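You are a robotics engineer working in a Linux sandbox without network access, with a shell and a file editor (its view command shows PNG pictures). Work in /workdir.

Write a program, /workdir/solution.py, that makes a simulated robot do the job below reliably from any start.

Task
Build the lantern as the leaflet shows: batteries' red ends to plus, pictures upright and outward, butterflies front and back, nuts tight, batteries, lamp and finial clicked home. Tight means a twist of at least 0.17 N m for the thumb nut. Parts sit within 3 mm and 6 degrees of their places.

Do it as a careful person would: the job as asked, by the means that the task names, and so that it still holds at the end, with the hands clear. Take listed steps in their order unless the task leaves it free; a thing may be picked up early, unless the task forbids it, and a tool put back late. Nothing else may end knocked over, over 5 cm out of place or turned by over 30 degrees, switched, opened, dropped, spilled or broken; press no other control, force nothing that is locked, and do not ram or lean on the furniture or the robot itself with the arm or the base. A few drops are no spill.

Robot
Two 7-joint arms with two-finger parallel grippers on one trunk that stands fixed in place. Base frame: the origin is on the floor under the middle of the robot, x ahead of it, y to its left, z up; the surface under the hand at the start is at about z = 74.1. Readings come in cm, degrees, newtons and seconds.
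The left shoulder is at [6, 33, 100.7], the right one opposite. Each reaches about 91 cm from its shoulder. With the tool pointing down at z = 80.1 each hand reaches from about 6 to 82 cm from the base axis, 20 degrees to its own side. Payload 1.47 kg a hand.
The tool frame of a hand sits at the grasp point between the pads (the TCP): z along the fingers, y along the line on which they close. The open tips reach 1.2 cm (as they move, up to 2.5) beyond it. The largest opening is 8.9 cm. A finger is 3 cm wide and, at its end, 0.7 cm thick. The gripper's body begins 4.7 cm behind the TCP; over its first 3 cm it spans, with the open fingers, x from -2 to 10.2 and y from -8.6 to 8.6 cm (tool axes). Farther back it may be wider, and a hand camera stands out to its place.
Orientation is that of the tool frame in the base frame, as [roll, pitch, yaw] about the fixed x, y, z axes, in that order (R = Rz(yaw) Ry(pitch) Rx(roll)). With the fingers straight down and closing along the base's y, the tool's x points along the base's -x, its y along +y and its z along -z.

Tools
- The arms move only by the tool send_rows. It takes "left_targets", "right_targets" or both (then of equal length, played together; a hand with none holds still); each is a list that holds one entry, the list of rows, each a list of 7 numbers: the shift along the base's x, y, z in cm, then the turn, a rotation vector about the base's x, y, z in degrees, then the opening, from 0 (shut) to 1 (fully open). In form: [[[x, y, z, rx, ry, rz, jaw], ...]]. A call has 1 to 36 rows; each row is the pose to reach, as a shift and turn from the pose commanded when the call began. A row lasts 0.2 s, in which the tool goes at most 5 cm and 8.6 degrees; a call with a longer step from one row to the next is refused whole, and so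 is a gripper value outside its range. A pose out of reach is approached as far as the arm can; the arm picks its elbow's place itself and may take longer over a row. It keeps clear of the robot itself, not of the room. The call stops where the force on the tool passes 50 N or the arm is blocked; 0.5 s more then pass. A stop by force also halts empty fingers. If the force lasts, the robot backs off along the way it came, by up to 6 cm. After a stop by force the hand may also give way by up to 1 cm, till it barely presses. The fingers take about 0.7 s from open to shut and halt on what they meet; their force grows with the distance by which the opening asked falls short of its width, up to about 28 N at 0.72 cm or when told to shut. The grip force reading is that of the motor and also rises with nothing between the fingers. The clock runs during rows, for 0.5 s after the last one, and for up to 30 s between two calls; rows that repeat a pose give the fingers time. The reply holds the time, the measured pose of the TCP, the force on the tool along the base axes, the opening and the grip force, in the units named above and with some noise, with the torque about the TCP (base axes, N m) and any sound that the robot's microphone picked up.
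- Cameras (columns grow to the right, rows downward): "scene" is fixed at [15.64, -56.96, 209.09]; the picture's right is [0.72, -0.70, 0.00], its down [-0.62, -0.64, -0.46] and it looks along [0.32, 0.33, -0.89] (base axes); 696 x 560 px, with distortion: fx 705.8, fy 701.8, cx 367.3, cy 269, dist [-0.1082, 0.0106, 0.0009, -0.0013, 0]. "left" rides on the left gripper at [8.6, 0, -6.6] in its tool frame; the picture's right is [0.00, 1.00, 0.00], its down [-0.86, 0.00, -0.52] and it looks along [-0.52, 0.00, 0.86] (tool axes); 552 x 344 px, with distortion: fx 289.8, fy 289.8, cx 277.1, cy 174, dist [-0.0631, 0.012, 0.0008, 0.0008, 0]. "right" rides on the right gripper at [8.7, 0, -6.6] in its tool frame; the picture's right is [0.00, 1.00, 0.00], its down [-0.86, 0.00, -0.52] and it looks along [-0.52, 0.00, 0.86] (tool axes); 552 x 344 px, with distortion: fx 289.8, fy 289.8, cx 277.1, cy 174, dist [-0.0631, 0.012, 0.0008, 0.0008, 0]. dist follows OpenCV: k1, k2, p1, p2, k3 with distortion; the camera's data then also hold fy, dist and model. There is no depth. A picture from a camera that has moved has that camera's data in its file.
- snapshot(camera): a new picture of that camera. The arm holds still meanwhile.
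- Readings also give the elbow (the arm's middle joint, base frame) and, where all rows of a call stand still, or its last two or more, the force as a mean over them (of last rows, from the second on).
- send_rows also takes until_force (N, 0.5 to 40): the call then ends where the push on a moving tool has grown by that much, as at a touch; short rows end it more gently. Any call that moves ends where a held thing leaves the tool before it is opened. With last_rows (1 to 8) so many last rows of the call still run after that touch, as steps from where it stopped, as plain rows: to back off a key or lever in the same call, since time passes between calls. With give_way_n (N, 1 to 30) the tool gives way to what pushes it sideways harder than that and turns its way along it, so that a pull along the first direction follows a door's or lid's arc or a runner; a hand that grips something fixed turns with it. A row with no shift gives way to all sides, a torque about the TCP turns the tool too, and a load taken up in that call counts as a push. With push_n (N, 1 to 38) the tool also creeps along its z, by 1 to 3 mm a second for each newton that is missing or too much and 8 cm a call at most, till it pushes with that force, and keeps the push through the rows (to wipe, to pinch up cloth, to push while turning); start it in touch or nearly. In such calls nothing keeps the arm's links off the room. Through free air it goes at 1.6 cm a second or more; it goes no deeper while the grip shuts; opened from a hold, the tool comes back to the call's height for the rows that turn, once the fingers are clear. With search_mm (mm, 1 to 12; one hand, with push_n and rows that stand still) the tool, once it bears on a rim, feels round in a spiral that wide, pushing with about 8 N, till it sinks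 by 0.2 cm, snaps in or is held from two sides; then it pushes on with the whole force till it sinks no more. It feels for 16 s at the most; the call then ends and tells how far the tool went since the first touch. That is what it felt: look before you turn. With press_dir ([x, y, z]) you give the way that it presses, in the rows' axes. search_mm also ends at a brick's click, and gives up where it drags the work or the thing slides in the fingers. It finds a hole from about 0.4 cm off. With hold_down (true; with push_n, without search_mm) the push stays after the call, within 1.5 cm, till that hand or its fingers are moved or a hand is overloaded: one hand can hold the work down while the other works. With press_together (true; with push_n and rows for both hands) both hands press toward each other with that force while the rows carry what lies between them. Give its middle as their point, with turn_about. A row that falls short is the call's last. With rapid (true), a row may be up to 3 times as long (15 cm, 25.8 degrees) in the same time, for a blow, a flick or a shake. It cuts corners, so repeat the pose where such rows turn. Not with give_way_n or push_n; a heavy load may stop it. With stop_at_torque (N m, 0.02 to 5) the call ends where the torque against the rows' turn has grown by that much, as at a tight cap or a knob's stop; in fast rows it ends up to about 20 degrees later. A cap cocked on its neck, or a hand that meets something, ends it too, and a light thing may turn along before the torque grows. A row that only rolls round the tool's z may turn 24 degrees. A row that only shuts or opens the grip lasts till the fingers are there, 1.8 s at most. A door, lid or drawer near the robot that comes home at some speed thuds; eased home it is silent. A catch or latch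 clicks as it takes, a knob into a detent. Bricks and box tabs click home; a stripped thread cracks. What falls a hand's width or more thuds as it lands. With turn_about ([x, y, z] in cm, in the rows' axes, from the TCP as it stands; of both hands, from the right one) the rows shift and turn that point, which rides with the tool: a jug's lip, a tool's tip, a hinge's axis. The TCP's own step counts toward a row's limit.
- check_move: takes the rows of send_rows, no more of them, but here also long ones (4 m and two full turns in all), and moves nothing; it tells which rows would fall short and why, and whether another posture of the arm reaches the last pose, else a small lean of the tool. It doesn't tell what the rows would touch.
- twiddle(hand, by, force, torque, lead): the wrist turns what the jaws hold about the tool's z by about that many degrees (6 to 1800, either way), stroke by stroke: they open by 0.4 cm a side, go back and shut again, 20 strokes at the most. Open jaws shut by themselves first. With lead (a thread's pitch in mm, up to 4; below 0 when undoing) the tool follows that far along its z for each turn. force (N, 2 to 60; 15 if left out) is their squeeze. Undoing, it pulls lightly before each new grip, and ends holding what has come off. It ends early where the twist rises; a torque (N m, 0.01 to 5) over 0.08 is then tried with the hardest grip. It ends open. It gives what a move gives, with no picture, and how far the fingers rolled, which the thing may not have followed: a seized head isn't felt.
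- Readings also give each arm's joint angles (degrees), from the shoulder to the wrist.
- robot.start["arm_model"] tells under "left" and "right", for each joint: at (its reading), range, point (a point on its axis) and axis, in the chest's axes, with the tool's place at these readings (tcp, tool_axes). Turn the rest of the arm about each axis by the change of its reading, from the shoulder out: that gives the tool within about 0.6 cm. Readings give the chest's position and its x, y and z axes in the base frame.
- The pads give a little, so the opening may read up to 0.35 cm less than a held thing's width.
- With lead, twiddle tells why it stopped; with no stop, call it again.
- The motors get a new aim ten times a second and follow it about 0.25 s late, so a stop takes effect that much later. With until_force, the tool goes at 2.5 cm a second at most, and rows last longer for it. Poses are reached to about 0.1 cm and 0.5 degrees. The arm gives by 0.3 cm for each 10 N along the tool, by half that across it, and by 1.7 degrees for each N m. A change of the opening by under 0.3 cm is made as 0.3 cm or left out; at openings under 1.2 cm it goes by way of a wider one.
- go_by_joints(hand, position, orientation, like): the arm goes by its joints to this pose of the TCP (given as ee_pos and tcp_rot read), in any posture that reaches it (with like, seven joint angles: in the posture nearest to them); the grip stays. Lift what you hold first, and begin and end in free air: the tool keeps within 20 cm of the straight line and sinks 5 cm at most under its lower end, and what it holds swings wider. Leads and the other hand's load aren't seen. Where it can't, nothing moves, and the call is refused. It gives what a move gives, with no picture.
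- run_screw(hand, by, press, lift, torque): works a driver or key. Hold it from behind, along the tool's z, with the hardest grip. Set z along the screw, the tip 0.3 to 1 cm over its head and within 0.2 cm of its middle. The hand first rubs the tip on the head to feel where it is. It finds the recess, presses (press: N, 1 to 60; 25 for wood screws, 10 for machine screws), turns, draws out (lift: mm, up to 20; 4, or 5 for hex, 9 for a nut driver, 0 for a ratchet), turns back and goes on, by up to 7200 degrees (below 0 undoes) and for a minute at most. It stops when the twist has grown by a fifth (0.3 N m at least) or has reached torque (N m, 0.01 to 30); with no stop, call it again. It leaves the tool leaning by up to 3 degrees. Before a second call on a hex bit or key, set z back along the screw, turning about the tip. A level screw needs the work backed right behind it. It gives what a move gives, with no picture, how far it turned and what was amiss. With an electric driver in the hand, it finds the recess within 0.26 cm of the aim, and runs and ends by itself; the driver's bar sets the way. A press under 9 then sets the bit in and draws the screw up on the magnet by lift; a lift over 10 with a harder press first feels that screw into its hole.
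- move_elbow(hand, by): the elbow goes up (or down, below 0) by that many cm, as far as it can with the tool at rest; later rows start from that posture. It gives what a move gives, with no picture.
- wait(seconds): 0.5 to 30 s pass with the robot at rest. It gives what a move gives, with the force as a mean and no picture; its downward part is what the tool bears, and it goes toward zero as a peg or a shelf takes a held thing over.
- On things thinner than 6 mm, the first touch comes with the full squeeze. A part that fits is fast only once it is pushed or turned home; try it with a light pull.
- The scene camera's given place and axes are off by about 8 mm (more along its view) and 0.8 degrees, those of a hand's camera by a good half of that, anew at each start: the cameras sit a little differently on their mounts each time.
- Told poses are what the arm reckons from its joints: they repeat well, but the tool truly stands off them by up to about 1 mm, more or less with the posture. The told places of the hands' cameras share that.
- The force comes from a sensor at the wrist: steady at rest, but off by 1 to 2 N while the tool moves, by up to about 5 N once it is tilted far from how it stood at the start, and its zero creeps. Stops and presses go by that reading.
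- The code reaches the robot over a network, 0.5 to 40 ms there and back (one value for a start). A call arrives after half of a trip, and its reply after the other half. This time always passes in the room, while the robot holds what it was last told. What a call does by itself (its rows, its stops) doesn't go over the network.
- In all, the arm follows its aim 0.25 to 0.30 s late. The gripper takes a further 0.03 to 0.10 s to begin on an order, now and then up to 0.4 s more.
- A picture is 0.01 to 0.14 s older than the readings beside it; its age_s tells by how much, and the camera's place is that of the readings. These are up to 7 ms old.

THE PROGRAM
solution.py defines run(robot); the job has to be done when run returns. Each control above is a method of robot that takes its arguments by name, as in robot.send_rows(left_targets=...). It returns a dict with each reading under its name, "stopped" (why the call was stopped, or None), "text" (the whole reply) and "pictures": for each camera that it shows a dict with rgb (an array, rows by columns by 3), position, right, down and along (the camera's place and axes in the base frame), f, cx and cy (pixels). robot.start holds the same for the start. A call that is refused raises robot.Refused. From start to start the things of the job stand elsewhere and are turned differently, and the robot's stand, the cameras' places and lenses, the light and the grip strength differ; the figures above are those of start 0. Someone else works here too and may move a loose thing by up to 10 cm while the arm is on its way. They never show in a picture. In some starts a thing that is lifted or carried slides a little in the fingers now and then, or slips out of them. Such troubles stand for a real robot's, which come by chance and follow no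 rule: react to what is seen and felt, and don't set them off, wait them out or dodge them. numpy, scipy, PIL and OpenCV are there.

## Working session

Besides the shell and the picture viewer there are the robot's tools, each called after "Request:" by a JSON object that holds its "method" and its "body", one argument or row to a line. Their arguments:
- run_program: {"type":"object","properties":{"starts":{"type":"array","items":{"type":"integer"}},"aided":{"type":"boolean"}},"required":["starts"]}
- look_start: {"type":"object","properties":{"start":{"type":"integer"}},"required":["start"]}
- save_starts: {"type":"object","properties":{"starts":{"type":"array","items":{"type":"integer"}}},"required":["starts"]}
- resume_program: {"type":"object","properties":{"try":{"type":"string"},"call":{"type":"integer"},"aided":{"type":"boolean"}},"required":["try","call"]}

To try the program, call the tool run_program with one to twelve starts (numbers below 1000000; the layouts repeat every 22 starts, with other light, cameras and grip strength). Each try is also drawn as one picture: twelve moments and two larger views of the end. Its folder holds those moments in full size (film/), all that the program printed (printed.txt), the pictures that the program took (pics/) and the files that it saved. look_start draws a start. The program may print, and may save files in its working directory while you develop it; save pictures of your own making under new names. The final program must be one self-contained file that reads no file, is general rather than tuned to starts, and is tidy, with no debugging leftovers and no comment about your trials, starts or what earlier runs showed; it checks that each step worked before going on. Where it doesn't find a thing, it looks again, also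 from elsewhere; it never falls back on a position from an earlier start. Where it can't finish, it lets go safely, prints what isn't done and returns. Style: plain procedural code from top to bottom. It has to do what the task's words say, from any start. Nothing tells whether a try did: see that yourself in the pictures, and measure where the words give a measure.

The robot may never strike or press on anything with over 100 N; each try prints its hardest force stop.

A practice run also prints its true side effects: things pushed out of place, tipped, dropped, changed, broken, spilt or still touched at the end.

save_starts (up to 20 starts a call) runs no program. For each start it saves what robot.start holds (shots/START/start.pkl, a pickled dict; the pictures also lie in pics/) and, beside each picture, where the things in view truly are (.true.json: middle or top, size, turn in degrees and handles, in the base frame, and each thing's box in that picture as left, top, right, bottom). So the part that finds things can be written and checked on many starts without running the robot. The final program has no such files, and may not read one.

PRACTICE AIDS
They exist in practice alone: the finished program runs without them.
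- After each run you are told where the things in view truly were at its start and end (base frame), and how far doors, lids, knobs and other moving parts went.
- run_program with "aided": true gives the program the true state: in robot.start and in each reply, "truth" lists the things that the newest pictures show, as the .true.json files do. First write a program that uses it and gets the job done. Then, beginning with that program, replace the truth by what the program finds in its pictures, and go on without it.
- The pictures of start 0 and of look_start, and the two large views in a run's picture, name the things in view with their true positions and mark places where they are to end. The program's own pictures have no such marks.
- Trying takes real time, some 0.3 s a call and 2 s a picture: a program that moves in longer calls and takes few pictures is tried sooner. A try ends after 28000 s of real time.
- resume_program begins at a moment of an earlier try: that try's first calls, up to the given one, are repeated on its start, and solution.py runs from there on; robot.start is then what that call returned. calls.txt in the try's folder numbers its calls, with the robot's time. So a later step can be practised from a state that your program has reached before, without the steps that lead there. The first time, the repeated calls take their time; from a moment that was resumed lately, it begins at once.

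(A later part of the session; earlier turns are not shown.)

View /workdir/view/m0.png

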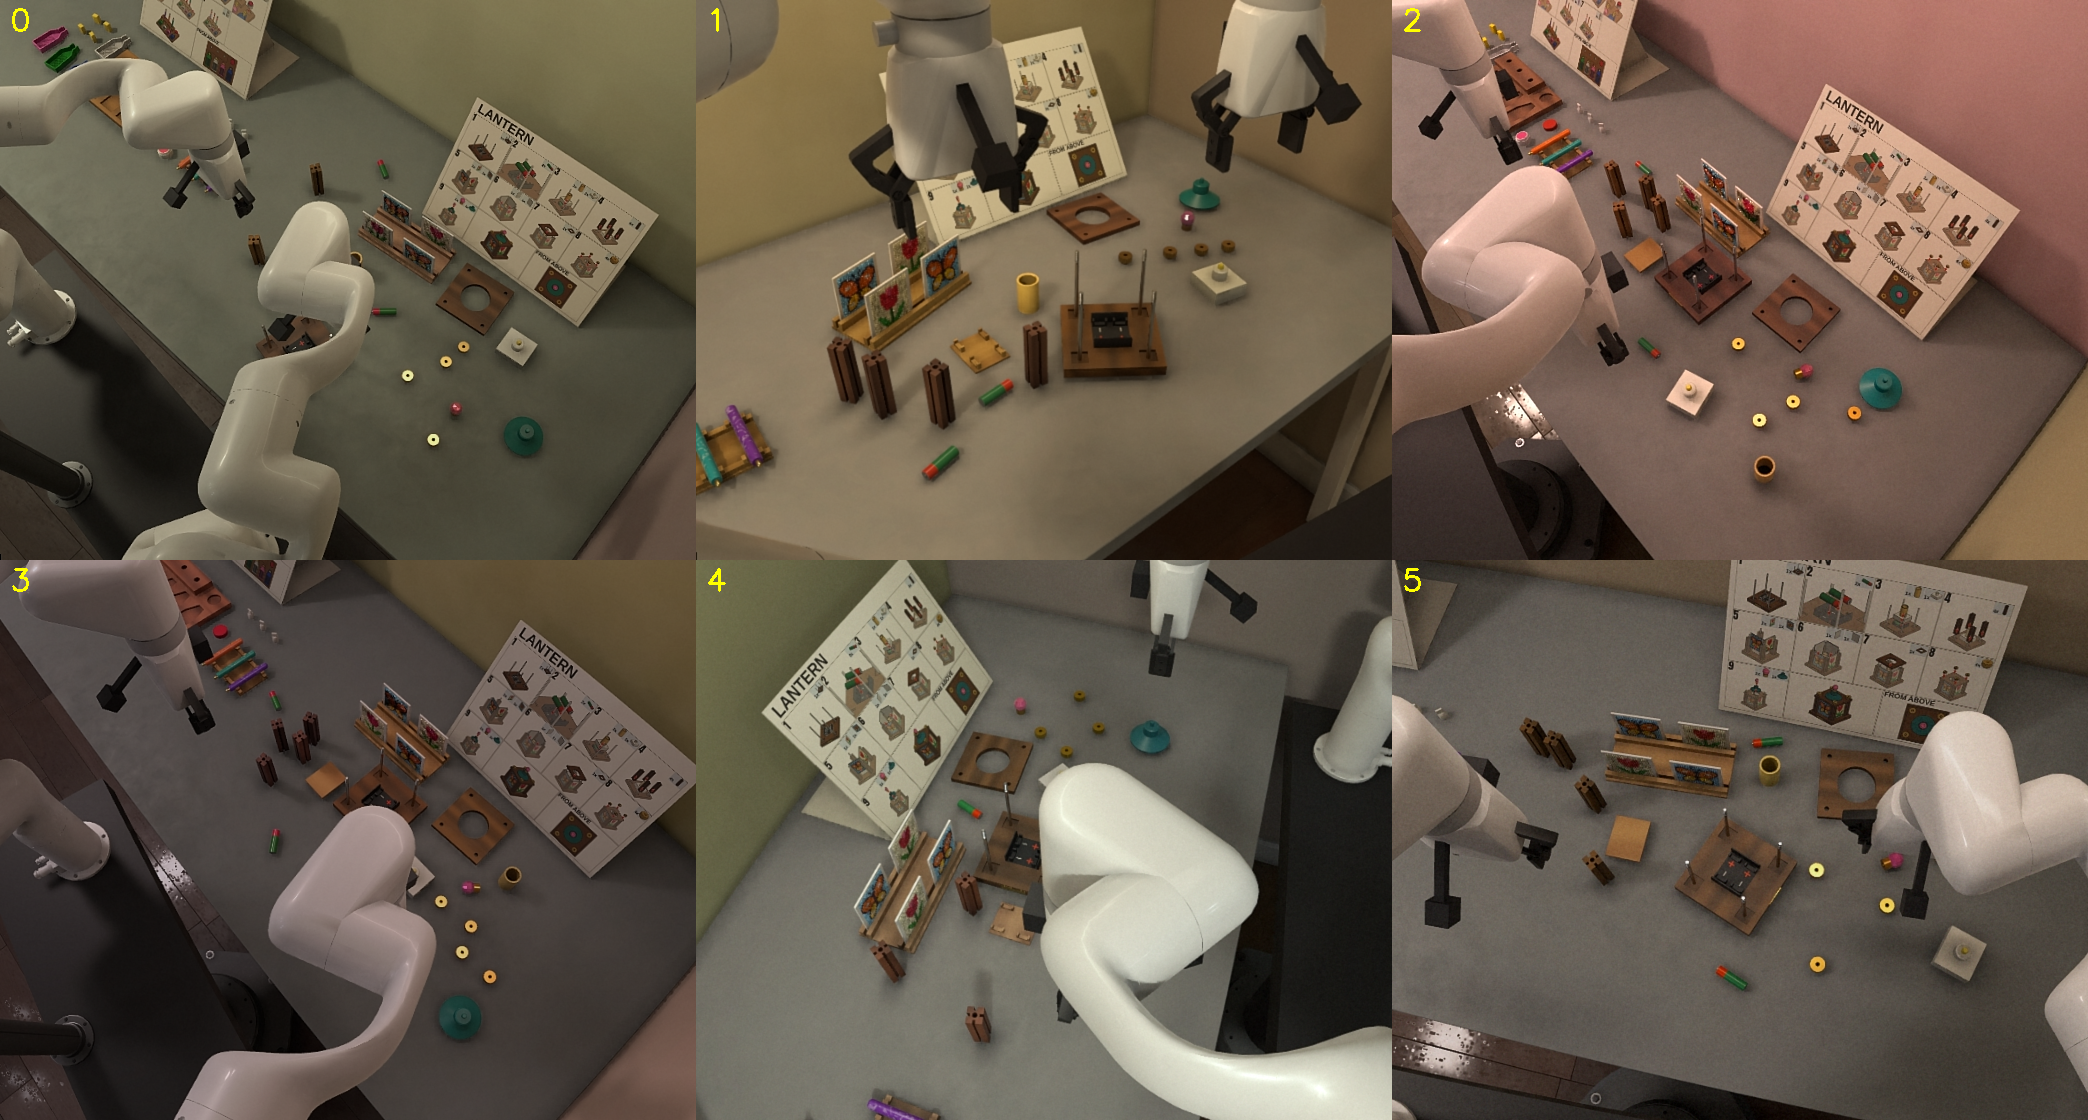

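View /workdir/view/m1.png

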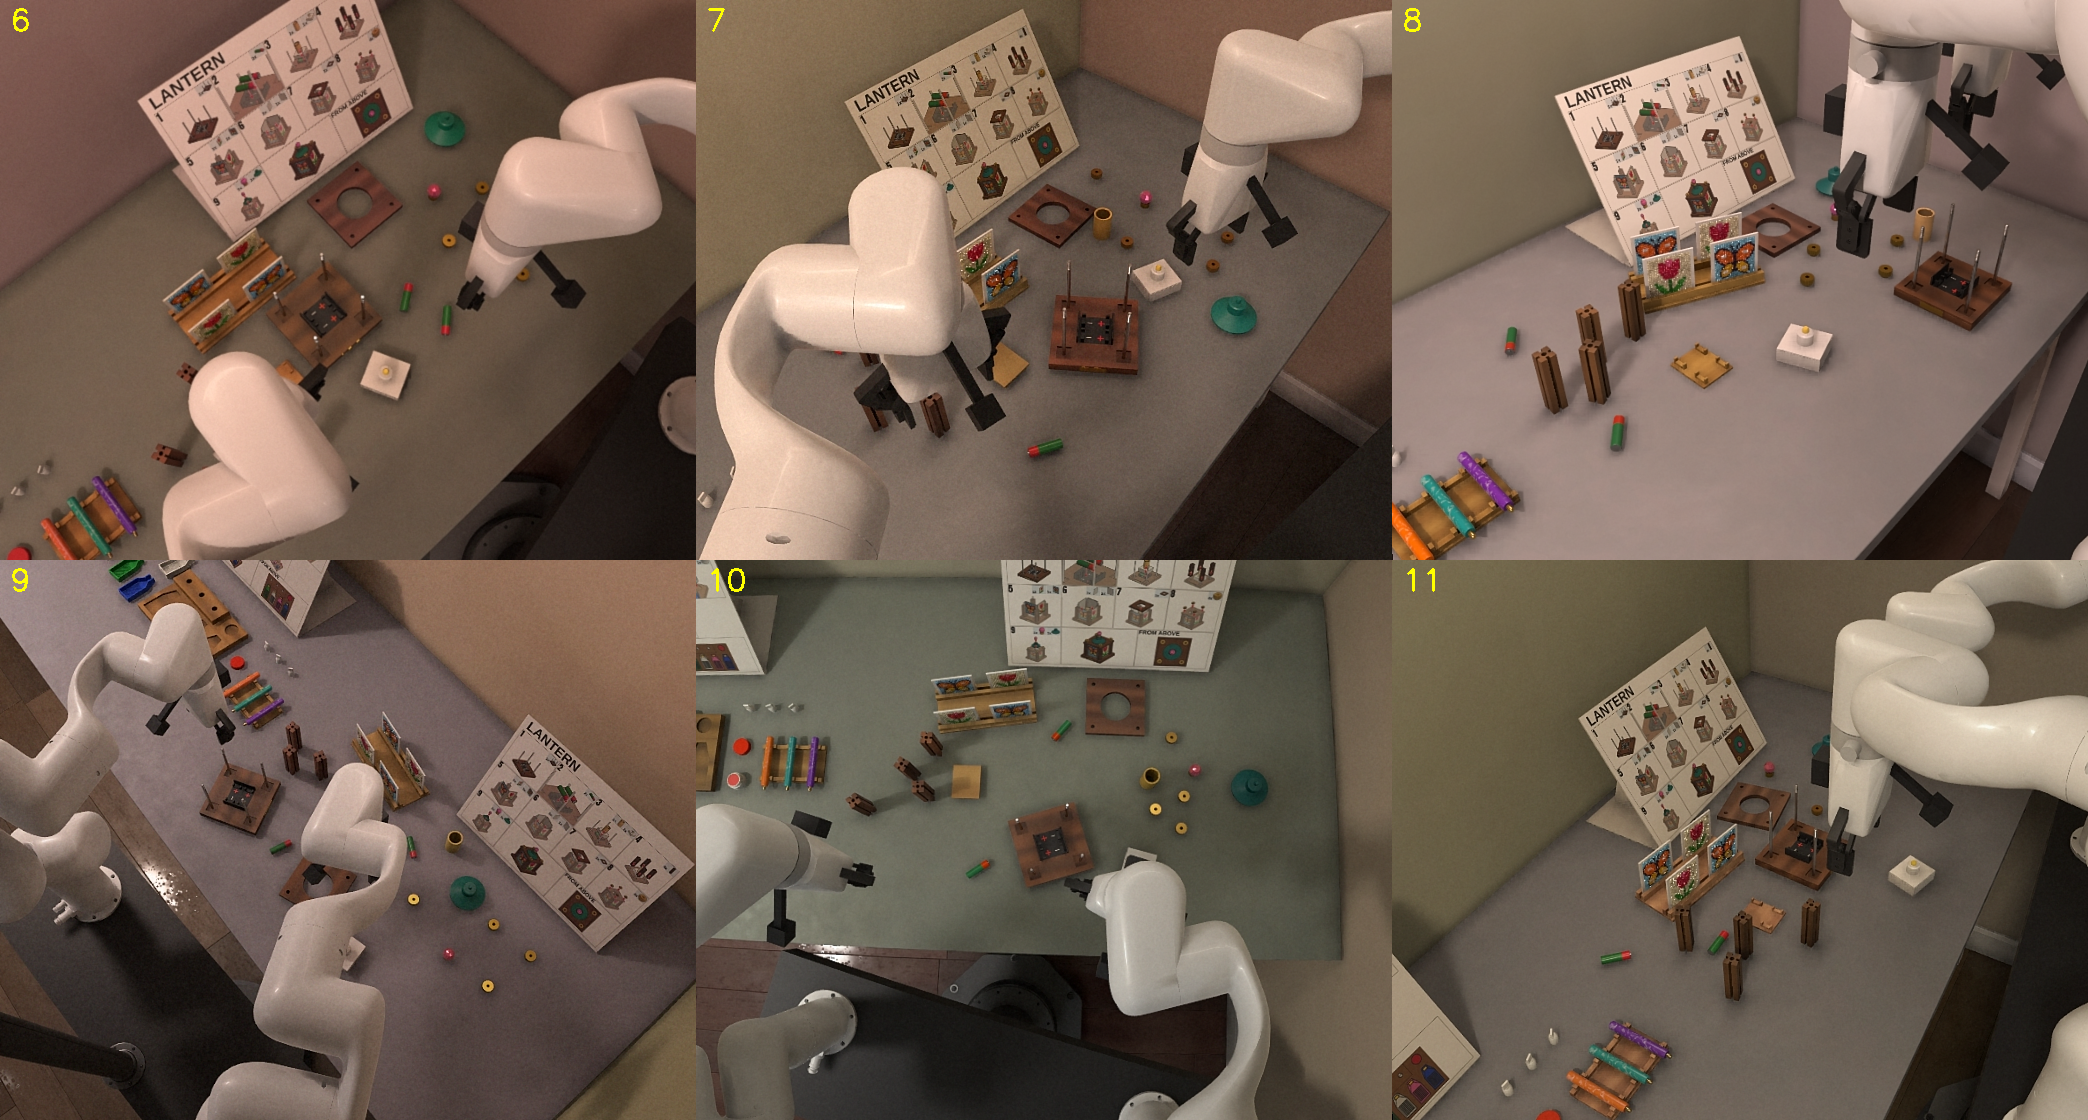

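View /workdir/view/m2.png

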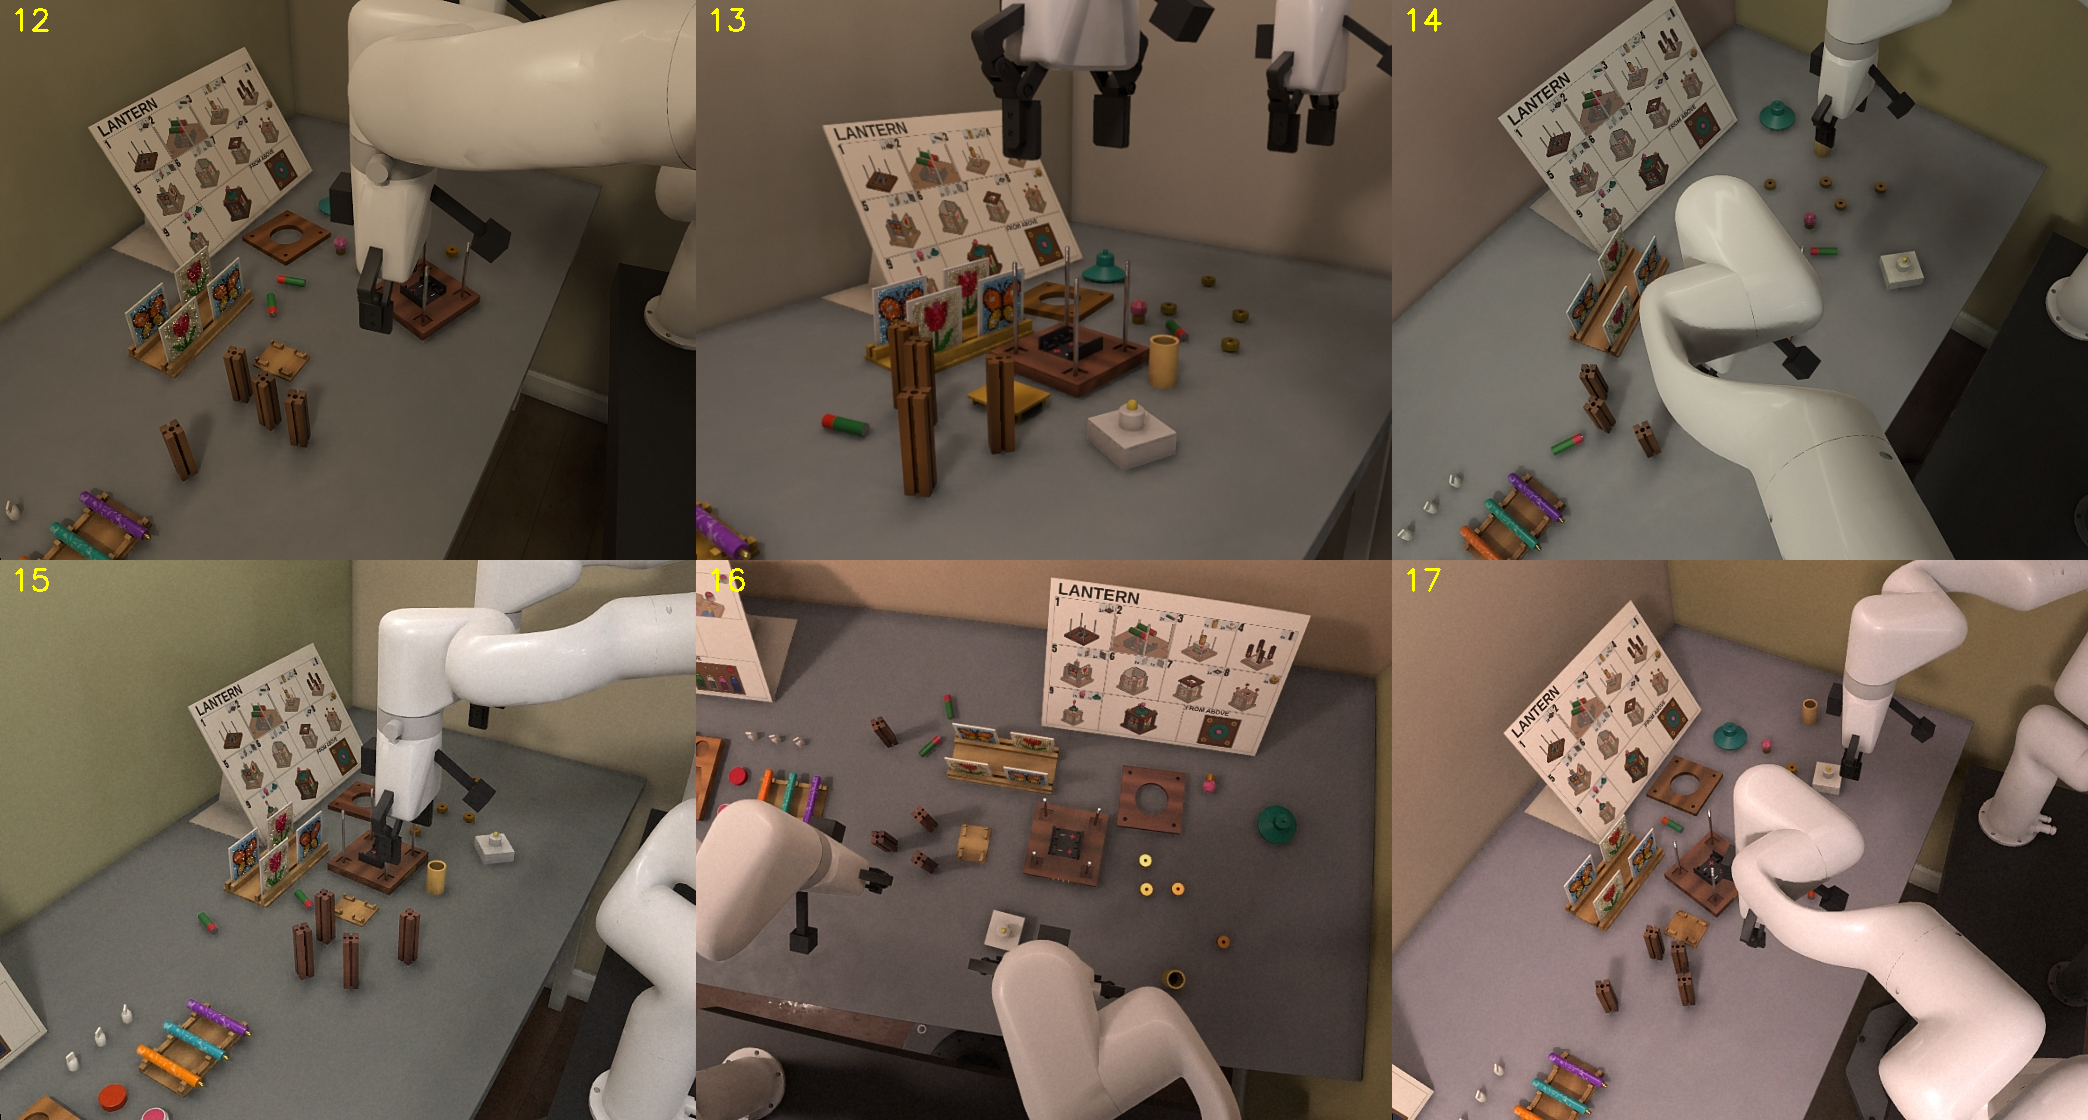

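View /workdir/view/m3.png

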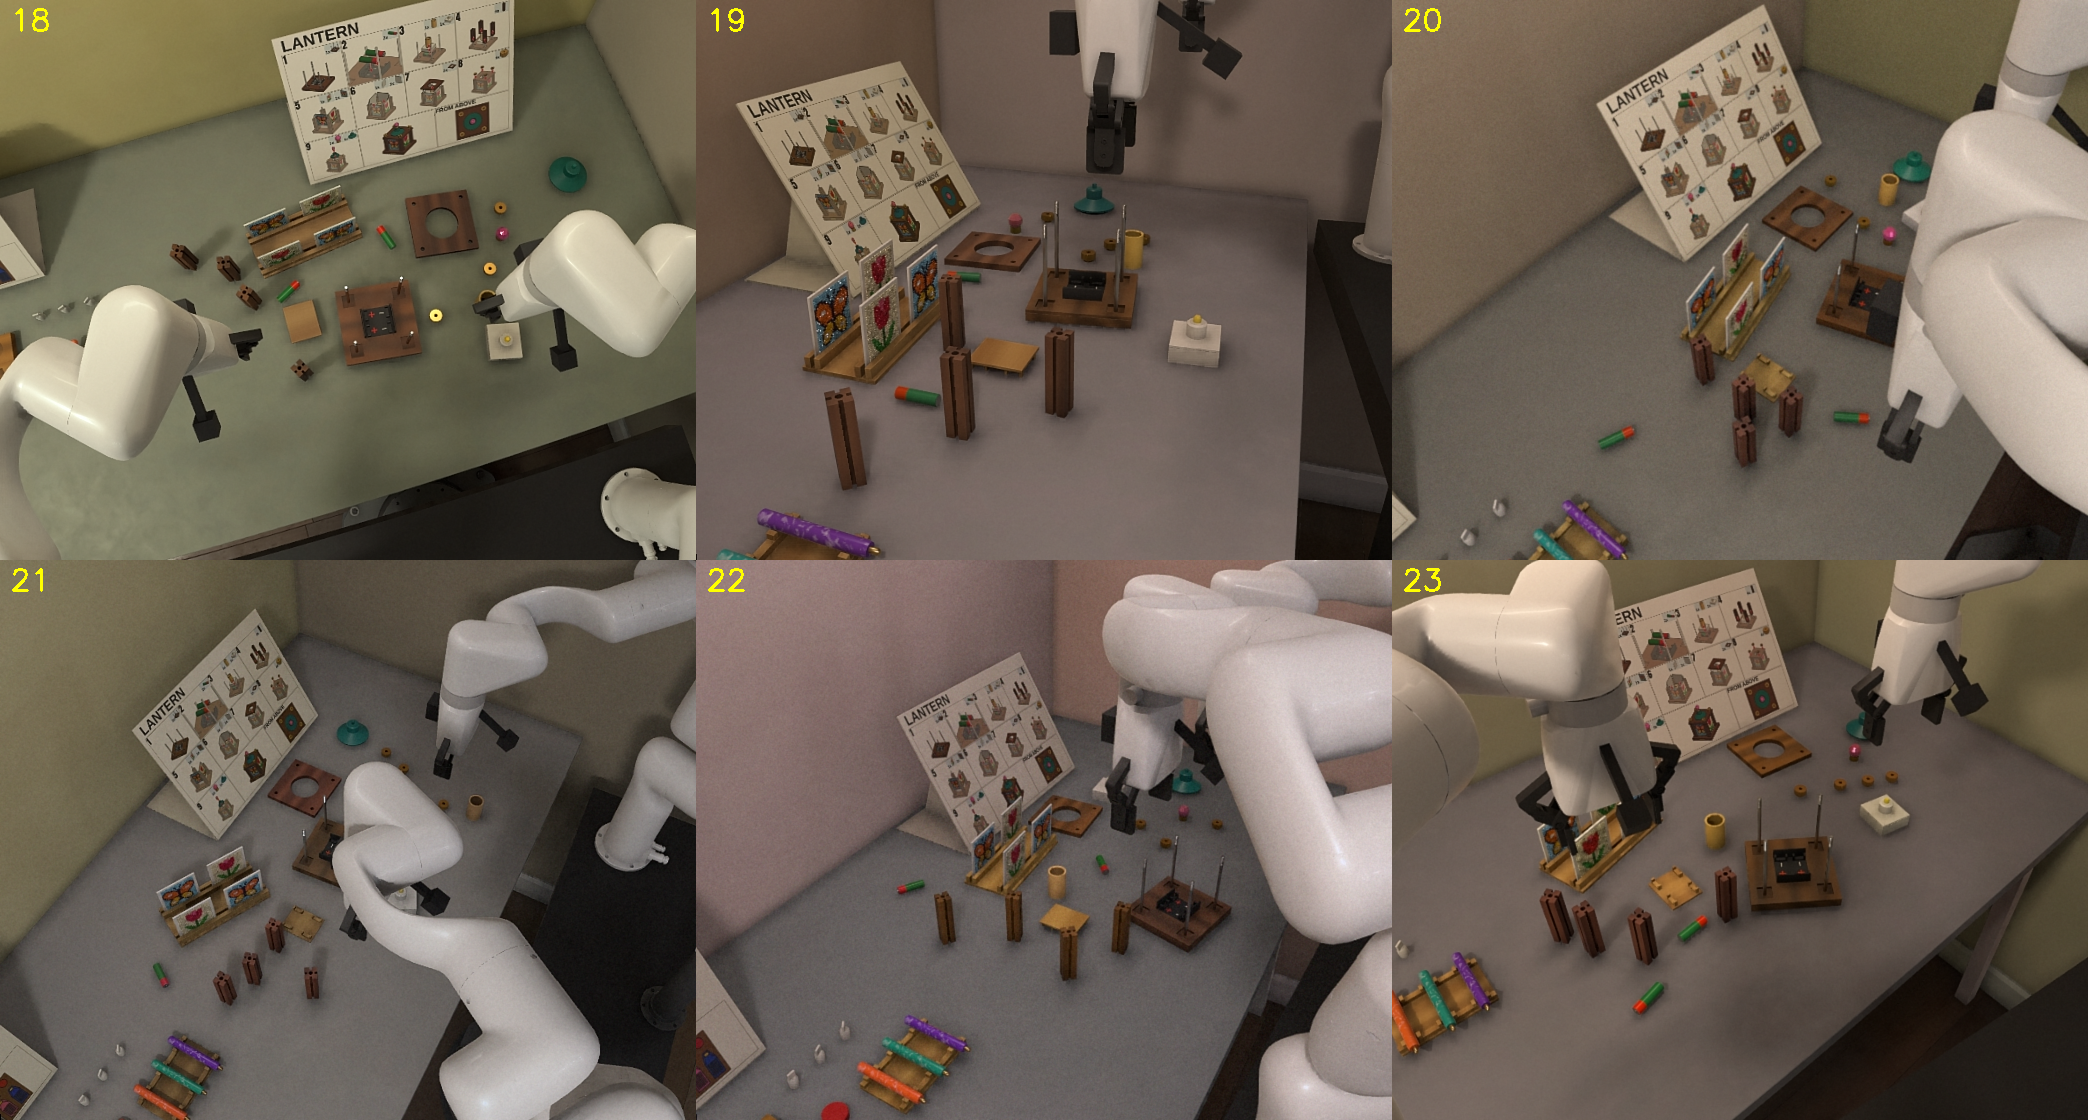

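```bash
cd /workdir; cat > dev/lay.py <<'E'
import json,collections,numpy as np
def truth(s):
    T={}
    for c in ('scene','left','right'):
        for t in json.load(open(f'/workdir/shots/{s}/pics/000_{c}.true.json'))['things']:
            T[(t['name'],tuple(t['centre']))]=t
    return list(T.values())
if __name__=='__main__':
    A=collections.defaultdict(list)
    for s in range(40):
        for t in truth(s): A[t['name']].append((s,t))
    for n,L in A.items():
        C=np.array([t['centre'] for s,t in L])
        print(n,len(L),C.min(0),C.max(0),set(tuple(t['size']) for s,t in L),set(t['tilt'] for s,t in L),set(k for s,t in L for k in t)-{'name','centre','size','yaw','tilt','foot_top_z','box'})
    for s,t in A['lantern base']: print(s,t['centre'],t['yaw'],t['foot_top_z'],end=' | ')
E
python3 dev/lay.py
```

```text
lantern base 40 [ 38.8 -26.1  79.4] [65.7 29.2 81.3] {(13.6, 13.6, 12.8)} {0} set()
amber shade 40 [ 38.3 -49.9  75.6] [73.8  4.5 77.5] {(3.2, 3.2, 5.2)} {0} set()
grooved post 160 [43.9  1.7 77.6] [74.3 38.1 79.5] {(2.2, 2.2, 9.2)} {0} set()
butterfly panel 80 [ 67.  -13.4  78. ] [86.1 28.2 79.8] {(7.8, 0.4, 8.7)} {2} set()
tulip panel 80 [ 65.5 -14.5  78. ] [84.2 25.6 79.8] {(7.8, 0.4, 8.7)} {2} set()
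top frame 40 [ 42.5 -35.6  73.5] [83.4  2.2 75.4] {(12.0, 12.0, 1.0)} {0} set()
lantern roof 40 [ 43.7 -53.4  75.5] [ 79.7 -17.5  77.4] {(7.6, 7.6, 5.0)} {0} set()
battery 80 [ 37.9 -23.4  73.7] [87.  42.2 75.6] {(5.0, 1.4, 1.4)} {0} set()
lamp unit 40 [ 36.1 -55.8  75.4] [71.3  6.3 77.3] {(6.3, 5.8, 4.8)} {0} set()
thumb nut 40 [ 48.  -33.   73.7] [67.8 -9.1 75.6] {(2.3, 2.3, 1.4)} {0} set()
0 [39.8, -11.0, 80.6] -8.0 [74.1, 87.0] | 1 [51.6, -2.2, 80.9] 155.0 [74.5, 87.3] | 2 [65.7, -3.4, 80.7] -83.0 [74.3, 87.2] | 3 [62.1, 7.8, 80.7] -80.0 [74.3, 87.1] | 4 [59.0, 3.9, 81.2] 176.0 [74.8, 87.6] | 5 [53.5, -10.9, 80.2] -24.0 [73.8, 86.6] | 6 [63.6, -9.3, 79.7] -99.0 [73.3, 86.2] | 7 [55.2, 3.3, 79.5] -132.0 [73.1, 85.9] | 8 [38.8, -25.2, 80.2] 172.0 [73.8, 86.6] | 9 [43.4, 29.2, 79.4] 26.0 [73.0, 85.8] | 10 [52.1, 1.0, 81.0] 123.0 [74.6, 87.4] | 11 [58.6, -5.8, 80.4] -96.0 [74.0, 86.9] | 12 [48.5, -26.1, 79.8] 59.0 [73.4, 86.2] | 13 [61.1, -5.6, 80.7] 1.0 [74.3, 87.1] | 14 [52.7, -3.2, 79.5] 104.0 [73.1, 85.9] | 15 [59.2, 1.1, 81.3] -97.0 [74.9, 87.7] | 16 [59.0, -13.6, 79.4] -90.0 [73.0, 85.8] | 17 [59.2, -0.8, 80.8] -111.0 [74.4, 87.2] | 18 [49.7, 1.3, 80.5] 84.0 [74.1, 86.9] | 19 [52.7, -3.9, 80.7] 92.0 [74.3, 87.1] | 20 [55.2, -8.8, 80.3] 9.0 [73.9, 86.7] | 21 [60.0, -3.3, 80.3] 92.0 [73.9, 86.7] | 22 [39.8, -11.0, 80.6] -8.0 [74.1, 87.0] | 23 [51.6, -2.2, 80.9] 155.0 [74.5, 87.3] | 24 [65.7, -3.4, 80.7] -83.0 [74.3, 87.2] | 25 [62.1, 7.8, 80.7] -80.0 [74.3, 87.1] | 26 [59.0, 3.9, 81.2] 176.0 [74.8, 87.6] | 27 [53.5, -10.9, 80.2] -24.0 [73.8, 86.6] | 28 [63.6, -9.3, 79.7] -99.0 [73.3, 86.2] | 29 [55.2, 3.3, 79.5] -132.0 [73.1, 85.9] | 30 [38.8, -25.2, 80.2] 172.0 [73.8, 86.6] | 31 [43.4, 29.2, 79.4] 26.0 [73.0, 85.8] | 32 [52.1, 1.0, 81.0] 123.0 [74.6, 87.4] | 33 [58.6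, -5.8, 80.4] -96.0 [74.0, 86.9] | 34 [48.5, -26.1, 79.8] 59.0 [73.4, 86.2] | 35 [61.1, -5.6, 80.7] 1.0 [74.3, 87.1] | 36 [52.7, -3.2, 79.5] 104.0 [73.1, 85.9] | 37 [59.2, 1.1, 81.3] -97.0 [74.9, 87.7] | 38 [59.0, -13.6, 79.4] -90.0 [73.0, 85.8] | 39 [59.2, -0.8, 80.8] -111.0 [74.4, 87.2] | 
```

```bash
cd /workdir; cat > dev/xlib.py <<'E'
import numpy as np, cv2, pickle, time
from scipy.spatial.transform import Rotation as Rot
S={}
R0=np.array([[-1.,0,0],[0,1,0],[0,0,-1]])
def Rz(a): return Rot.from_euler('z',a,degrees=True).as_matrix()
def Ry(a): return Rot.from_euler('y',a,degrees=True).as_matrix()
def Rx(a): return Rot.from_euler('x',a,degrees=True).as_matrix()
def ori(yaw,pitch=0): return Rz(yaw)@Ry(-pitch)@R0
def init(robot):
    S['robot']=robot; S['last']=robot.start; S['pics']=[]
    for h in ('left','right'):
        S[h]=dict(p=np.array(robot.start[h+'_ee_pos']),R=Rot.from_euler('xyz',robot.start[h+'_tcp_rot'],degrees=True).as_matrix(),jaw=min(1,robot.start[h+'_opening']/8.88))
def pose(h):
    r=S['last']; return np.array(r[h+'_ee_pos']),Rot.from_euler('xyz',r[h+'_tcp_rot'],degrees=True).as_matrix()
def show(h,tag=''):
    r=S['last']; extra=[l for l in r['text'].split('\n') if not l.startswith(('left_','right_','chest','time_s'))]
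    print(tag,r['time_s'],r[h+'_ee_pos'],r[h+'_tcp_rot'],'F',r[h+'_force'],'T',r[h+'_wrist_torque'],'open',r[h+'_opening'],r[h+'_grip_force'],r['stopped'],extra)
def sync(h):
    S[h]['p'],S[h]['R']=pose(h)
def go(h,p=None,R=None,jaw=None,step=4.,ang=8.,hold=0,**kw):
    st=S[h]
    p=st['p'] if p is None else np.array(p,float); R=st['R'] if R is None else R; jaw=st['jaw'] if jaw is None else jaw
    while True:
        d=p-st['p']; rv=Rot.from_matrix(R@st['R'].T).as_rotvec(degrees=True)
        n=max(1,int(np.ceil(max(np.linalg.norm(d)/step,np.linalg.norm(rv)/ang))))
        m=min(n,36-hold)
        rows=[[*(d*i/n),*(rv*i/n),jaw] for i in range(1,m+1)]
        rows+= [rows[-1]]*hold
        r=S['robot'].send_rows(**{h+'_targets':[[[float(x) for x in row] for row in rows]]},**kw)
        S['last']=r; st['jaw']=jaw
        st['p']=st['p']+d*m/n; st['R']=Rot.from_rotvec(rv*m/n,degrees=True).as_matrix()@st['R']
        if r['stopped'] or kw:
            sync(h); return r
        if m==n: return r
def snap(h,tag=''):
    r=S['robot'].snapshot(camera=h); pic=r['pictures'][h]; pic=dict(pic); pic['tag']=tag; pic['truth']=r.get('truth')
    if h!='scene': pic['tcp']=pose(h)
    S['pics'].append(pic); return pic
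def save(): pickle.dump(S['pics'],open('pics.pkl','wb'))
CAMP=np.array([8.65,0,-6.6]); CAMA=np.array([-0.516,0,0.857])
def view(h,target,dist,yaw,pitch,tag=''):
    R=ori(yaw,pitch); p=np.array(target)-R@CAMA*dist-R@CAMP
    go(h,p,R,hold=1); show(h,tag); return snap(h,tag)
def rays(pic,uv):
    K=np.array([[pic['f'],0,pic['cx']],[0,pic['fy'],pic['cy']],[0,0,1]])
    n=cv2.undistortPoints(np.array(uv,float).reshape(-1,1,2),K,np.array(pic['dist'],float)).reshape(-1,2)
    return n[:,:1]*pic['right']+n[:,1:]*pic['down']+pic['along']
def onplane(pic,uv,z):
    d=rays(pic,uv); return pic['position']+d*((z-pic['position'][2])/d[:,2:])
E
python3 -c "
exec(open('dev/xlib.py').read())
d=pickle.load(open('shots/0/start.pkl','rb')); p=d['pictures']['scene']
print(onplane(p,[(423,219),(580,327)],74.1))
for z in (95,100,105): print(onplane(p,[(477,97),(658,215)],z))
"
```

```text
[[ 81.41080315  -6.93471092  74.1       ]
 [ 86.06487725 -47.99079331  74.1       ]]
[[101.22340766  -1.73665228  95.        ]
 [104.84475994 -45.63196663  95.        ]]
[[ 97.47271051  -4.15681827 100.        ]
 [100.93535684 -46.12841827 100.        ]]
[[ 93.72201335  -6.57698427 105.        ]
 [ 97.02595374 -46.6248699  105.        ]]
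```

```bash
cd /workdir; cat dev/xlib.py > solution.py; cat >> solution.py <<'E'
def run(robot):
    init(robot)
    print([m for m in dir(robot) if not m.startswith('_')])
    go('left',[40,35,108])
    A=np.array([81.4,-6.9,74.1]);B=np.array([86.06,-48,74.1]);U=np.array([15.4,1.9,25.7])
    for row in range(3):
        for col in (range(4) if row%2==0 else range(3,-1,-1)):
            t=A+(B-A)*(col+.5)/4+U*(0.76-0.3*row)
            view('right',t,15.5,6.5,29,f'leaf{row}{col}')
    go('right',[55,-20,105],ori(0))
    view('right',[39.8,-11,76],26,-8,-31,'base top')
    view('right',[39.8,-11,76],26,-8,0,'base obl')
    view('right',[39.8,-11,76],26,82,0,'base obl')
    view('right',[39.8,-11,76],26,-98,0,'base obl')
    view('right',[39.8,-11,78],26,82,25,'base obl')
    go('right',[45,-30,105],ori(0))
    for t in ([51.4,-29.4,75],[71.3,-40.6,76.5],[58.8,-53.4,76.7],[53.5,-41,75.5]):
        view('right',t,16,0,-31,'top')
        view('right',t,16,0,10,'obl')
    snap('scene')
    save()
E
```

```text
(no output)
```

Request:
{"method": "run_program", "body": {
  "starts": [0],
  "aided": true
}}

```text
start 0: the program ran to its end; ended at 60 s after 54 calls; force stops 1, the hardest at 104 N; side effects: none; picture: runs/004_start0/film.png
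truly, at the start (base frame, cm): lantern base middle [39.8, -11.0, 80.6], turned -8.0 degrees; amber shade middle [60.8, -4.4, 76.7], turned 40.0 degrees; grooved post middle [47.6, 11.7, 78.7], turned -132.0 degrees; grooved post middle [43.9, 1.9, 78.7], turned -79.0 degrees; grooved post middle [68.8, 16.2, 78.7], turned -118.0 degrees; grooved post middle [59.8, 9.3, 78.7], turned -66.0 degrees; butterfly panel middle [70.5, -13.4, 79.1], turned -82.0 degrees; tulip panel middle [69.0, -2.9, 79.1], turned -82.0 degrees; butterfly panel middle [75.6, -2.0, 79.1], turned -82.0 degrees; tulip panel middle [77.1, -12.5, 79.1], turned -82.0 degrees; top frame middle [74.0, -27.2, 74.6], turned -81.0 degrees; lantern roof middle [58.8, -53.4, 76.7], turned -139.0 degrees; battery middle [83.4, 9.9, 74.8], turned 63.0 degrees; battery middle [58.1, -16.0, 74.8], turned 137.0 degrees; lamp unit middle [71.3, -40.6, 76.5], turned 99.0 degrees; thumb nut middle [51.4, -29.4, 74.8], turned -73.0 degrees
truly, at the end (base frame, cm): lantern base middle [40.3, -11.7, 80.6], turned -1.0 degrees; amber shade middle [60.8, -4.4, 76.7], turned 40.0 degrees; grooved post middle [47.6, 11.7, 78.7], turned -132.0 degrees; grooved post middle [43.9, 1.9, 78.7], turned -79.0 degrees; grooved post middle [68.8, 16.2, 78.7], turned -118.0 degrees; grooved post middle [59.8, 9.3, 78.7], turned -66.0 degrees; butterfly panel middle [70.5, -13.4, 79.1], turned -82.0 degrees; tulip panel middle [69.0, -2.9, 79.1], turned -82.0 degrees; butterfly panel middle [75.6, -2.0, 79.1], turned -82.0 degrees; tulip panel middle [77.1, -12.5, 79.1], turned -82.0 degrees; top frame middle [74.0, -27.2, 74.6], turned -81.0 degrees; lantern roof middle [58.8, -53.4, 76.7], turned -139.0 degrees;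 battery middle [83.4, 9.9, 74.8], turned 63.0 degrees; battery middle [58.1, -16.0, 74.8], turned 137.0 degrees; lamp unit middle [71.3, -40.6, 76.5], turned 99.0 degrees; thumb nut middle [51.4, -29.4, 74.8], turned -73.0 degrees
en 8.88 0.0 None ["right joints allow a turn about the tool's z of: [200.0, -190.0]"]
base obl 41.5 [28.09, -16.55, 91.13] [179.7, 19.9, -99.3] F [0.3, 0.0, 0.3] T [-0.01, 0.03, 0.01] open 8.88 0.0 None ["right joints allow a turn about the tool's z of: [60.0, -360.0]"]
top 45.9 [42.3, -21.77, 79.52] [162.9, -23.0, -151.9] F [-0.7, -0.7, 3.4] T [0.25, -0.1, 0.01] open 8.88 0.1 stopped in row 8 (right hand): the force on the tool passed its limit at 104 N (the readings are from after the stop); the commanded pose is now the measured one ["right joints allow a turn about the tool's z of: [50.0, -330.0]", 'stops so far: 1, the hardest at 104 N', 'stopped in row 8 (right hand): the force on the tool passed its limit at 104 N (the readings are from after the stop); the commanded pose is now the measured one']
obl 47.9 [50.5, -29.52, 81.98] [-179.8, 10.1, 179.4] F [0.2, -0.4, -0.2] T [0.05, 0.02, 0.01] open 8.88 0.0 None ["right joints allow a turn about the tool's z of: [30.0, -360.0]", 'stops so far: 1, the hardest at 104 N']
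top 50.1 [68.65, -37.69, 82.26] [-179.6, -20.1, 179.7] F [0.2, -0.5, -0.1] T [0.06, 0.03, -0.03] open 8.88 0.0 None ['right hand out of reach, approached as far as the arm can: row 6 (row 6: the arm is stretched; short by 3.3 cm and 5.0 degrees)', "right joints allow a turn about the tool's z of: [10.0, -340.0]", 'stops so far: 1, the hardest at 104 N']
obl 52.2 [63.8, -37.65, 83.44] [-179.8, 20.9, 179.6] F [0.2, -0.4, 0.6] T [0.06, 0.06, 0.03] open 8.88 0.1 None ["right joints allow a turn about the tool's z of: [40.0, -340.0]", 'stops so far: 1, the hardest at 104 N']
top 54.2 [56.22, -50.5, 82.47] [-179.7, -20.3, 179.4] F [0.3, -0.2, 0.4] T [0.03, 0.02, -0.01] open 8.88 0.0 None ["right joints allow a turn about the tool's z of: [40.0, -330.0]", 'stops so far: 1, the hardest at 104 N']
obl 56.2 [51.27, -50.5, 83.63] [179.8, 20.9, 179.5] F [0.2, 0.0, 0.1] T [0.0, 0.04, 0.01] open 8.88 0.1 None ["right joints allow a turn about the tool's z of: [70.0, -300.0]", 'stops so far: 1, the hardest at 104 N']
top 58.2 [50.91, -38.07, 81.22] [-179.4, -20.3, 179.5] F [0.5, -0.7, 0.5] T [0.09, 0.04, -0.03] open 8.88 0.0 None ["right joints allow a turn about the tool's z of: [40.0, -340.0]", 'stops so far: 1, the hardest at 104 N']
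obl 60.2 [46.02, -38.1, 82.4] [-180.0, 20.5, 179.6] F [0.4, -0.3, 0.2] T [0.06, 0.06, 0.03] open 8.88 0.1 None ["right joints allow a turn about the tool's z of: [60.0, -330.0]", 'stops so far: 1, the hardest at 104 N']
```

```bash
cd /workdir; ls runs/004_start0 runs/004_start0/pics | head -40; head -c 2500 runs/004_start0/printed.txt; head -5 runs/004_start0/calls.txt; cat > dev/sheet.py <<'E'
import pickle,cv2,numpy as np,sys
def sheet(run,idx,cols=3,scale=1.,rot=True,out='view/s.png',crop=None):
    P=pickle.load(open(f'/workdir/runs/{run}/pics.pkl','rb'))
    ims=[]
    for i in idx:
        im=P[i]['rgb'][:,:,::-1]
        if im.shape[0]!=344: im=cv2.resize(im,(552,344))
        elif rot: im=im[::-1,::-1]
        if crop: im=im[crop[1]:crop[3],crop[0]:crop[2]]
        im=cv2.resize(im,None,fx=scale,fy=scale,interpolation=cv2.INTER_CUBIC)
        cv2.putText(im,f"{i} {P[i]['tag']}",(5,15),0,.5,(0,255,255),1); ims.append(im)
    while len(ims)%cols: ims.append(ims[0]*0)
    cv2.imwrite('/workdir/'+out,np.vstack([np.hstack(ims[i:i+cols]) for i in range(0,len(ims),cols)]))
E
python3 -c "
import sys;sys.path.insert(0,'dev')
from sheet import *
sheet('004_start0',[0,1,2,3,7,6],3,2,crop=(116,40,436,320))
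sheet('004_start0',[5,4,8,9,10,11],3,2,crop=(116,40,436,320),out='view/s2.png')
"
```

```text
runs/004_start0:
calls.txt
film
film.png
pics
pics.pkl
printed.txt
solution.py

runs/004_start0/pics:
000_left.json
000_left.png
000_right.json
000_right.png
000_scene.json
000_scene.png
004_right.json
004_right.png
006_right.json
006_right.png
008_right.json
008_right.png
010_right.json
010_right.png
013_right.json
013_right.png
015_right.json
015_right.png
017_right.json
017_right.png
019_right.json
019_right.png
022_right.json
022_right.png
024_right.json
024_right.png
026_right.json
026_right.png
028_right.json
028_right.png
['Refused', 'start']
leaf00 5.0 [81.79, -12.59, 100.75] [179.5, 23.5, -174.8] F [-0.2, 0.0, 0.0] T [0.0, -0.03, 0.0] open 8.88 0.0 None ['right hand out of reach, approached as far as the arm can: row 11 (row 11: the arm is stretched; short by 1.7 cm and 1.0 degrees)', "right joints allow a turn about the tool's z of: [350.0, 0.0]"]
leaf01 6.7 [82.97, -22.74, 100.78] [179.7, 23.5, -174.9] F [-0.6, 0.1, 0.2] T [0.01, -0.05, -0.01] open 8.88 0.1 None ["right joints allow a turn about the tool's z of: [360.0, 0.0]"]
leaf02 8.2 [84.1, -33.13, 100.83] [179.7, 23.5, -175.0] F [0.2, -0.4, 0.4] T [0.06, 0.05, 0.03] open 8.88 0.0 None ["right joints allow a turn about the tool's z of: [360.0, 0.0]"]
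leaf03 9.5 [84.35, -36.61, 100.76] [179.8, 23.8, -175.0] F [0.2, -0.8, 0.0] T [0.11, 0.04, 0.05] open 8.88 0.2 None ['right hand out of reach, approached as far as the arm can: row 2 (row 2: joint 7 at its end (1 is at the shoulder); short by 3.5 cm and 0.0 degrees)', "right joints allow a turn about the tool's z of: [350.0, 0.0]"]
leaf13 11.0 [79.67, -37.04, 93.03] [179.9, 23.8, -174.9] F [0.1, -0.3, 0.1] T [0.04, 0.02, 0.03] open 8.88 0.1 None ["right joints allow a turn about the tool's z of: [340.0, -10.0]"]
leaf12 12.5 [78.53, -26.71, 93.0] [179.9, 23.8, -174.9] F [0.2, -0.1, 0.3] T [0.0, 0.03, 0.01] open 8.88 0.0 None ["right joints allow a turn about the tool's z of: [330.0, -20.0]"]
leaf11 14.1 [77.4, -16.48, 93.02] [179.9, 23.8, -174.9] F [-0.1, -0.4, 0.1] T [0.05, 0.0, 0.03] open 8.88 0.1 None ["right joints allow a turn about the tool's z of: [320.0, -30.0]"]
leaf10 15.7 [76.19, -6.28, 93.04] [179.9, 23.8, -174.9] F [0.1, -0.7, 0.6] T [0.09, 0.05, 0.04] open 8.88 0.0 None ["right joints allow a turn about the tool's z of: [310.0, -40.0]"]
leaf20 17.1 [71.58, -6.77, 85.32] [179.9, 23.8, -174.9] F [0.4, -0.6, 0.3] T [0.08, 0.07, 0.04] open 8.88 0.1 None ["right joints allow a turn about the tool's z of: [290.0, -50.0]"]
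leaf21 18.5 [72.77, -17.1, 85.31] [179.8, 23.8, -174.9] F [0.0, -0.3, 0.0] T [0.04, 0.0, 0.03] open 8.88 0.1 None ["right joints allow a turn about the tool's z of: [300.0, -40.0]"]
leaf22 19.9 [73.92, -27.34, 85.25] [179.8, 23.8, -174.9] F [-0.3, -0.6, 0.1] T [0.07, -0.03, 0.04] open 8.88 0.1 None ["right joints allow a turn about the tool's z of: [310.0, -30.0]"]
leaf23 21.3 [75.06, -37.55, 85.32] [179.8, 23.8, -174.9] F [0.1, -0.4, 0.3] T [0.06, 0.01, 0.03] open 8.88 0.0 None ["right joints allow a turn about the tool's z of: [330.0, -20.0]"]1 2.0 s send_rows
2 5.0 s send_rows
3 5.0 s snapshot
4 6.7 s send_rows
5 6.7 s snapshot
```

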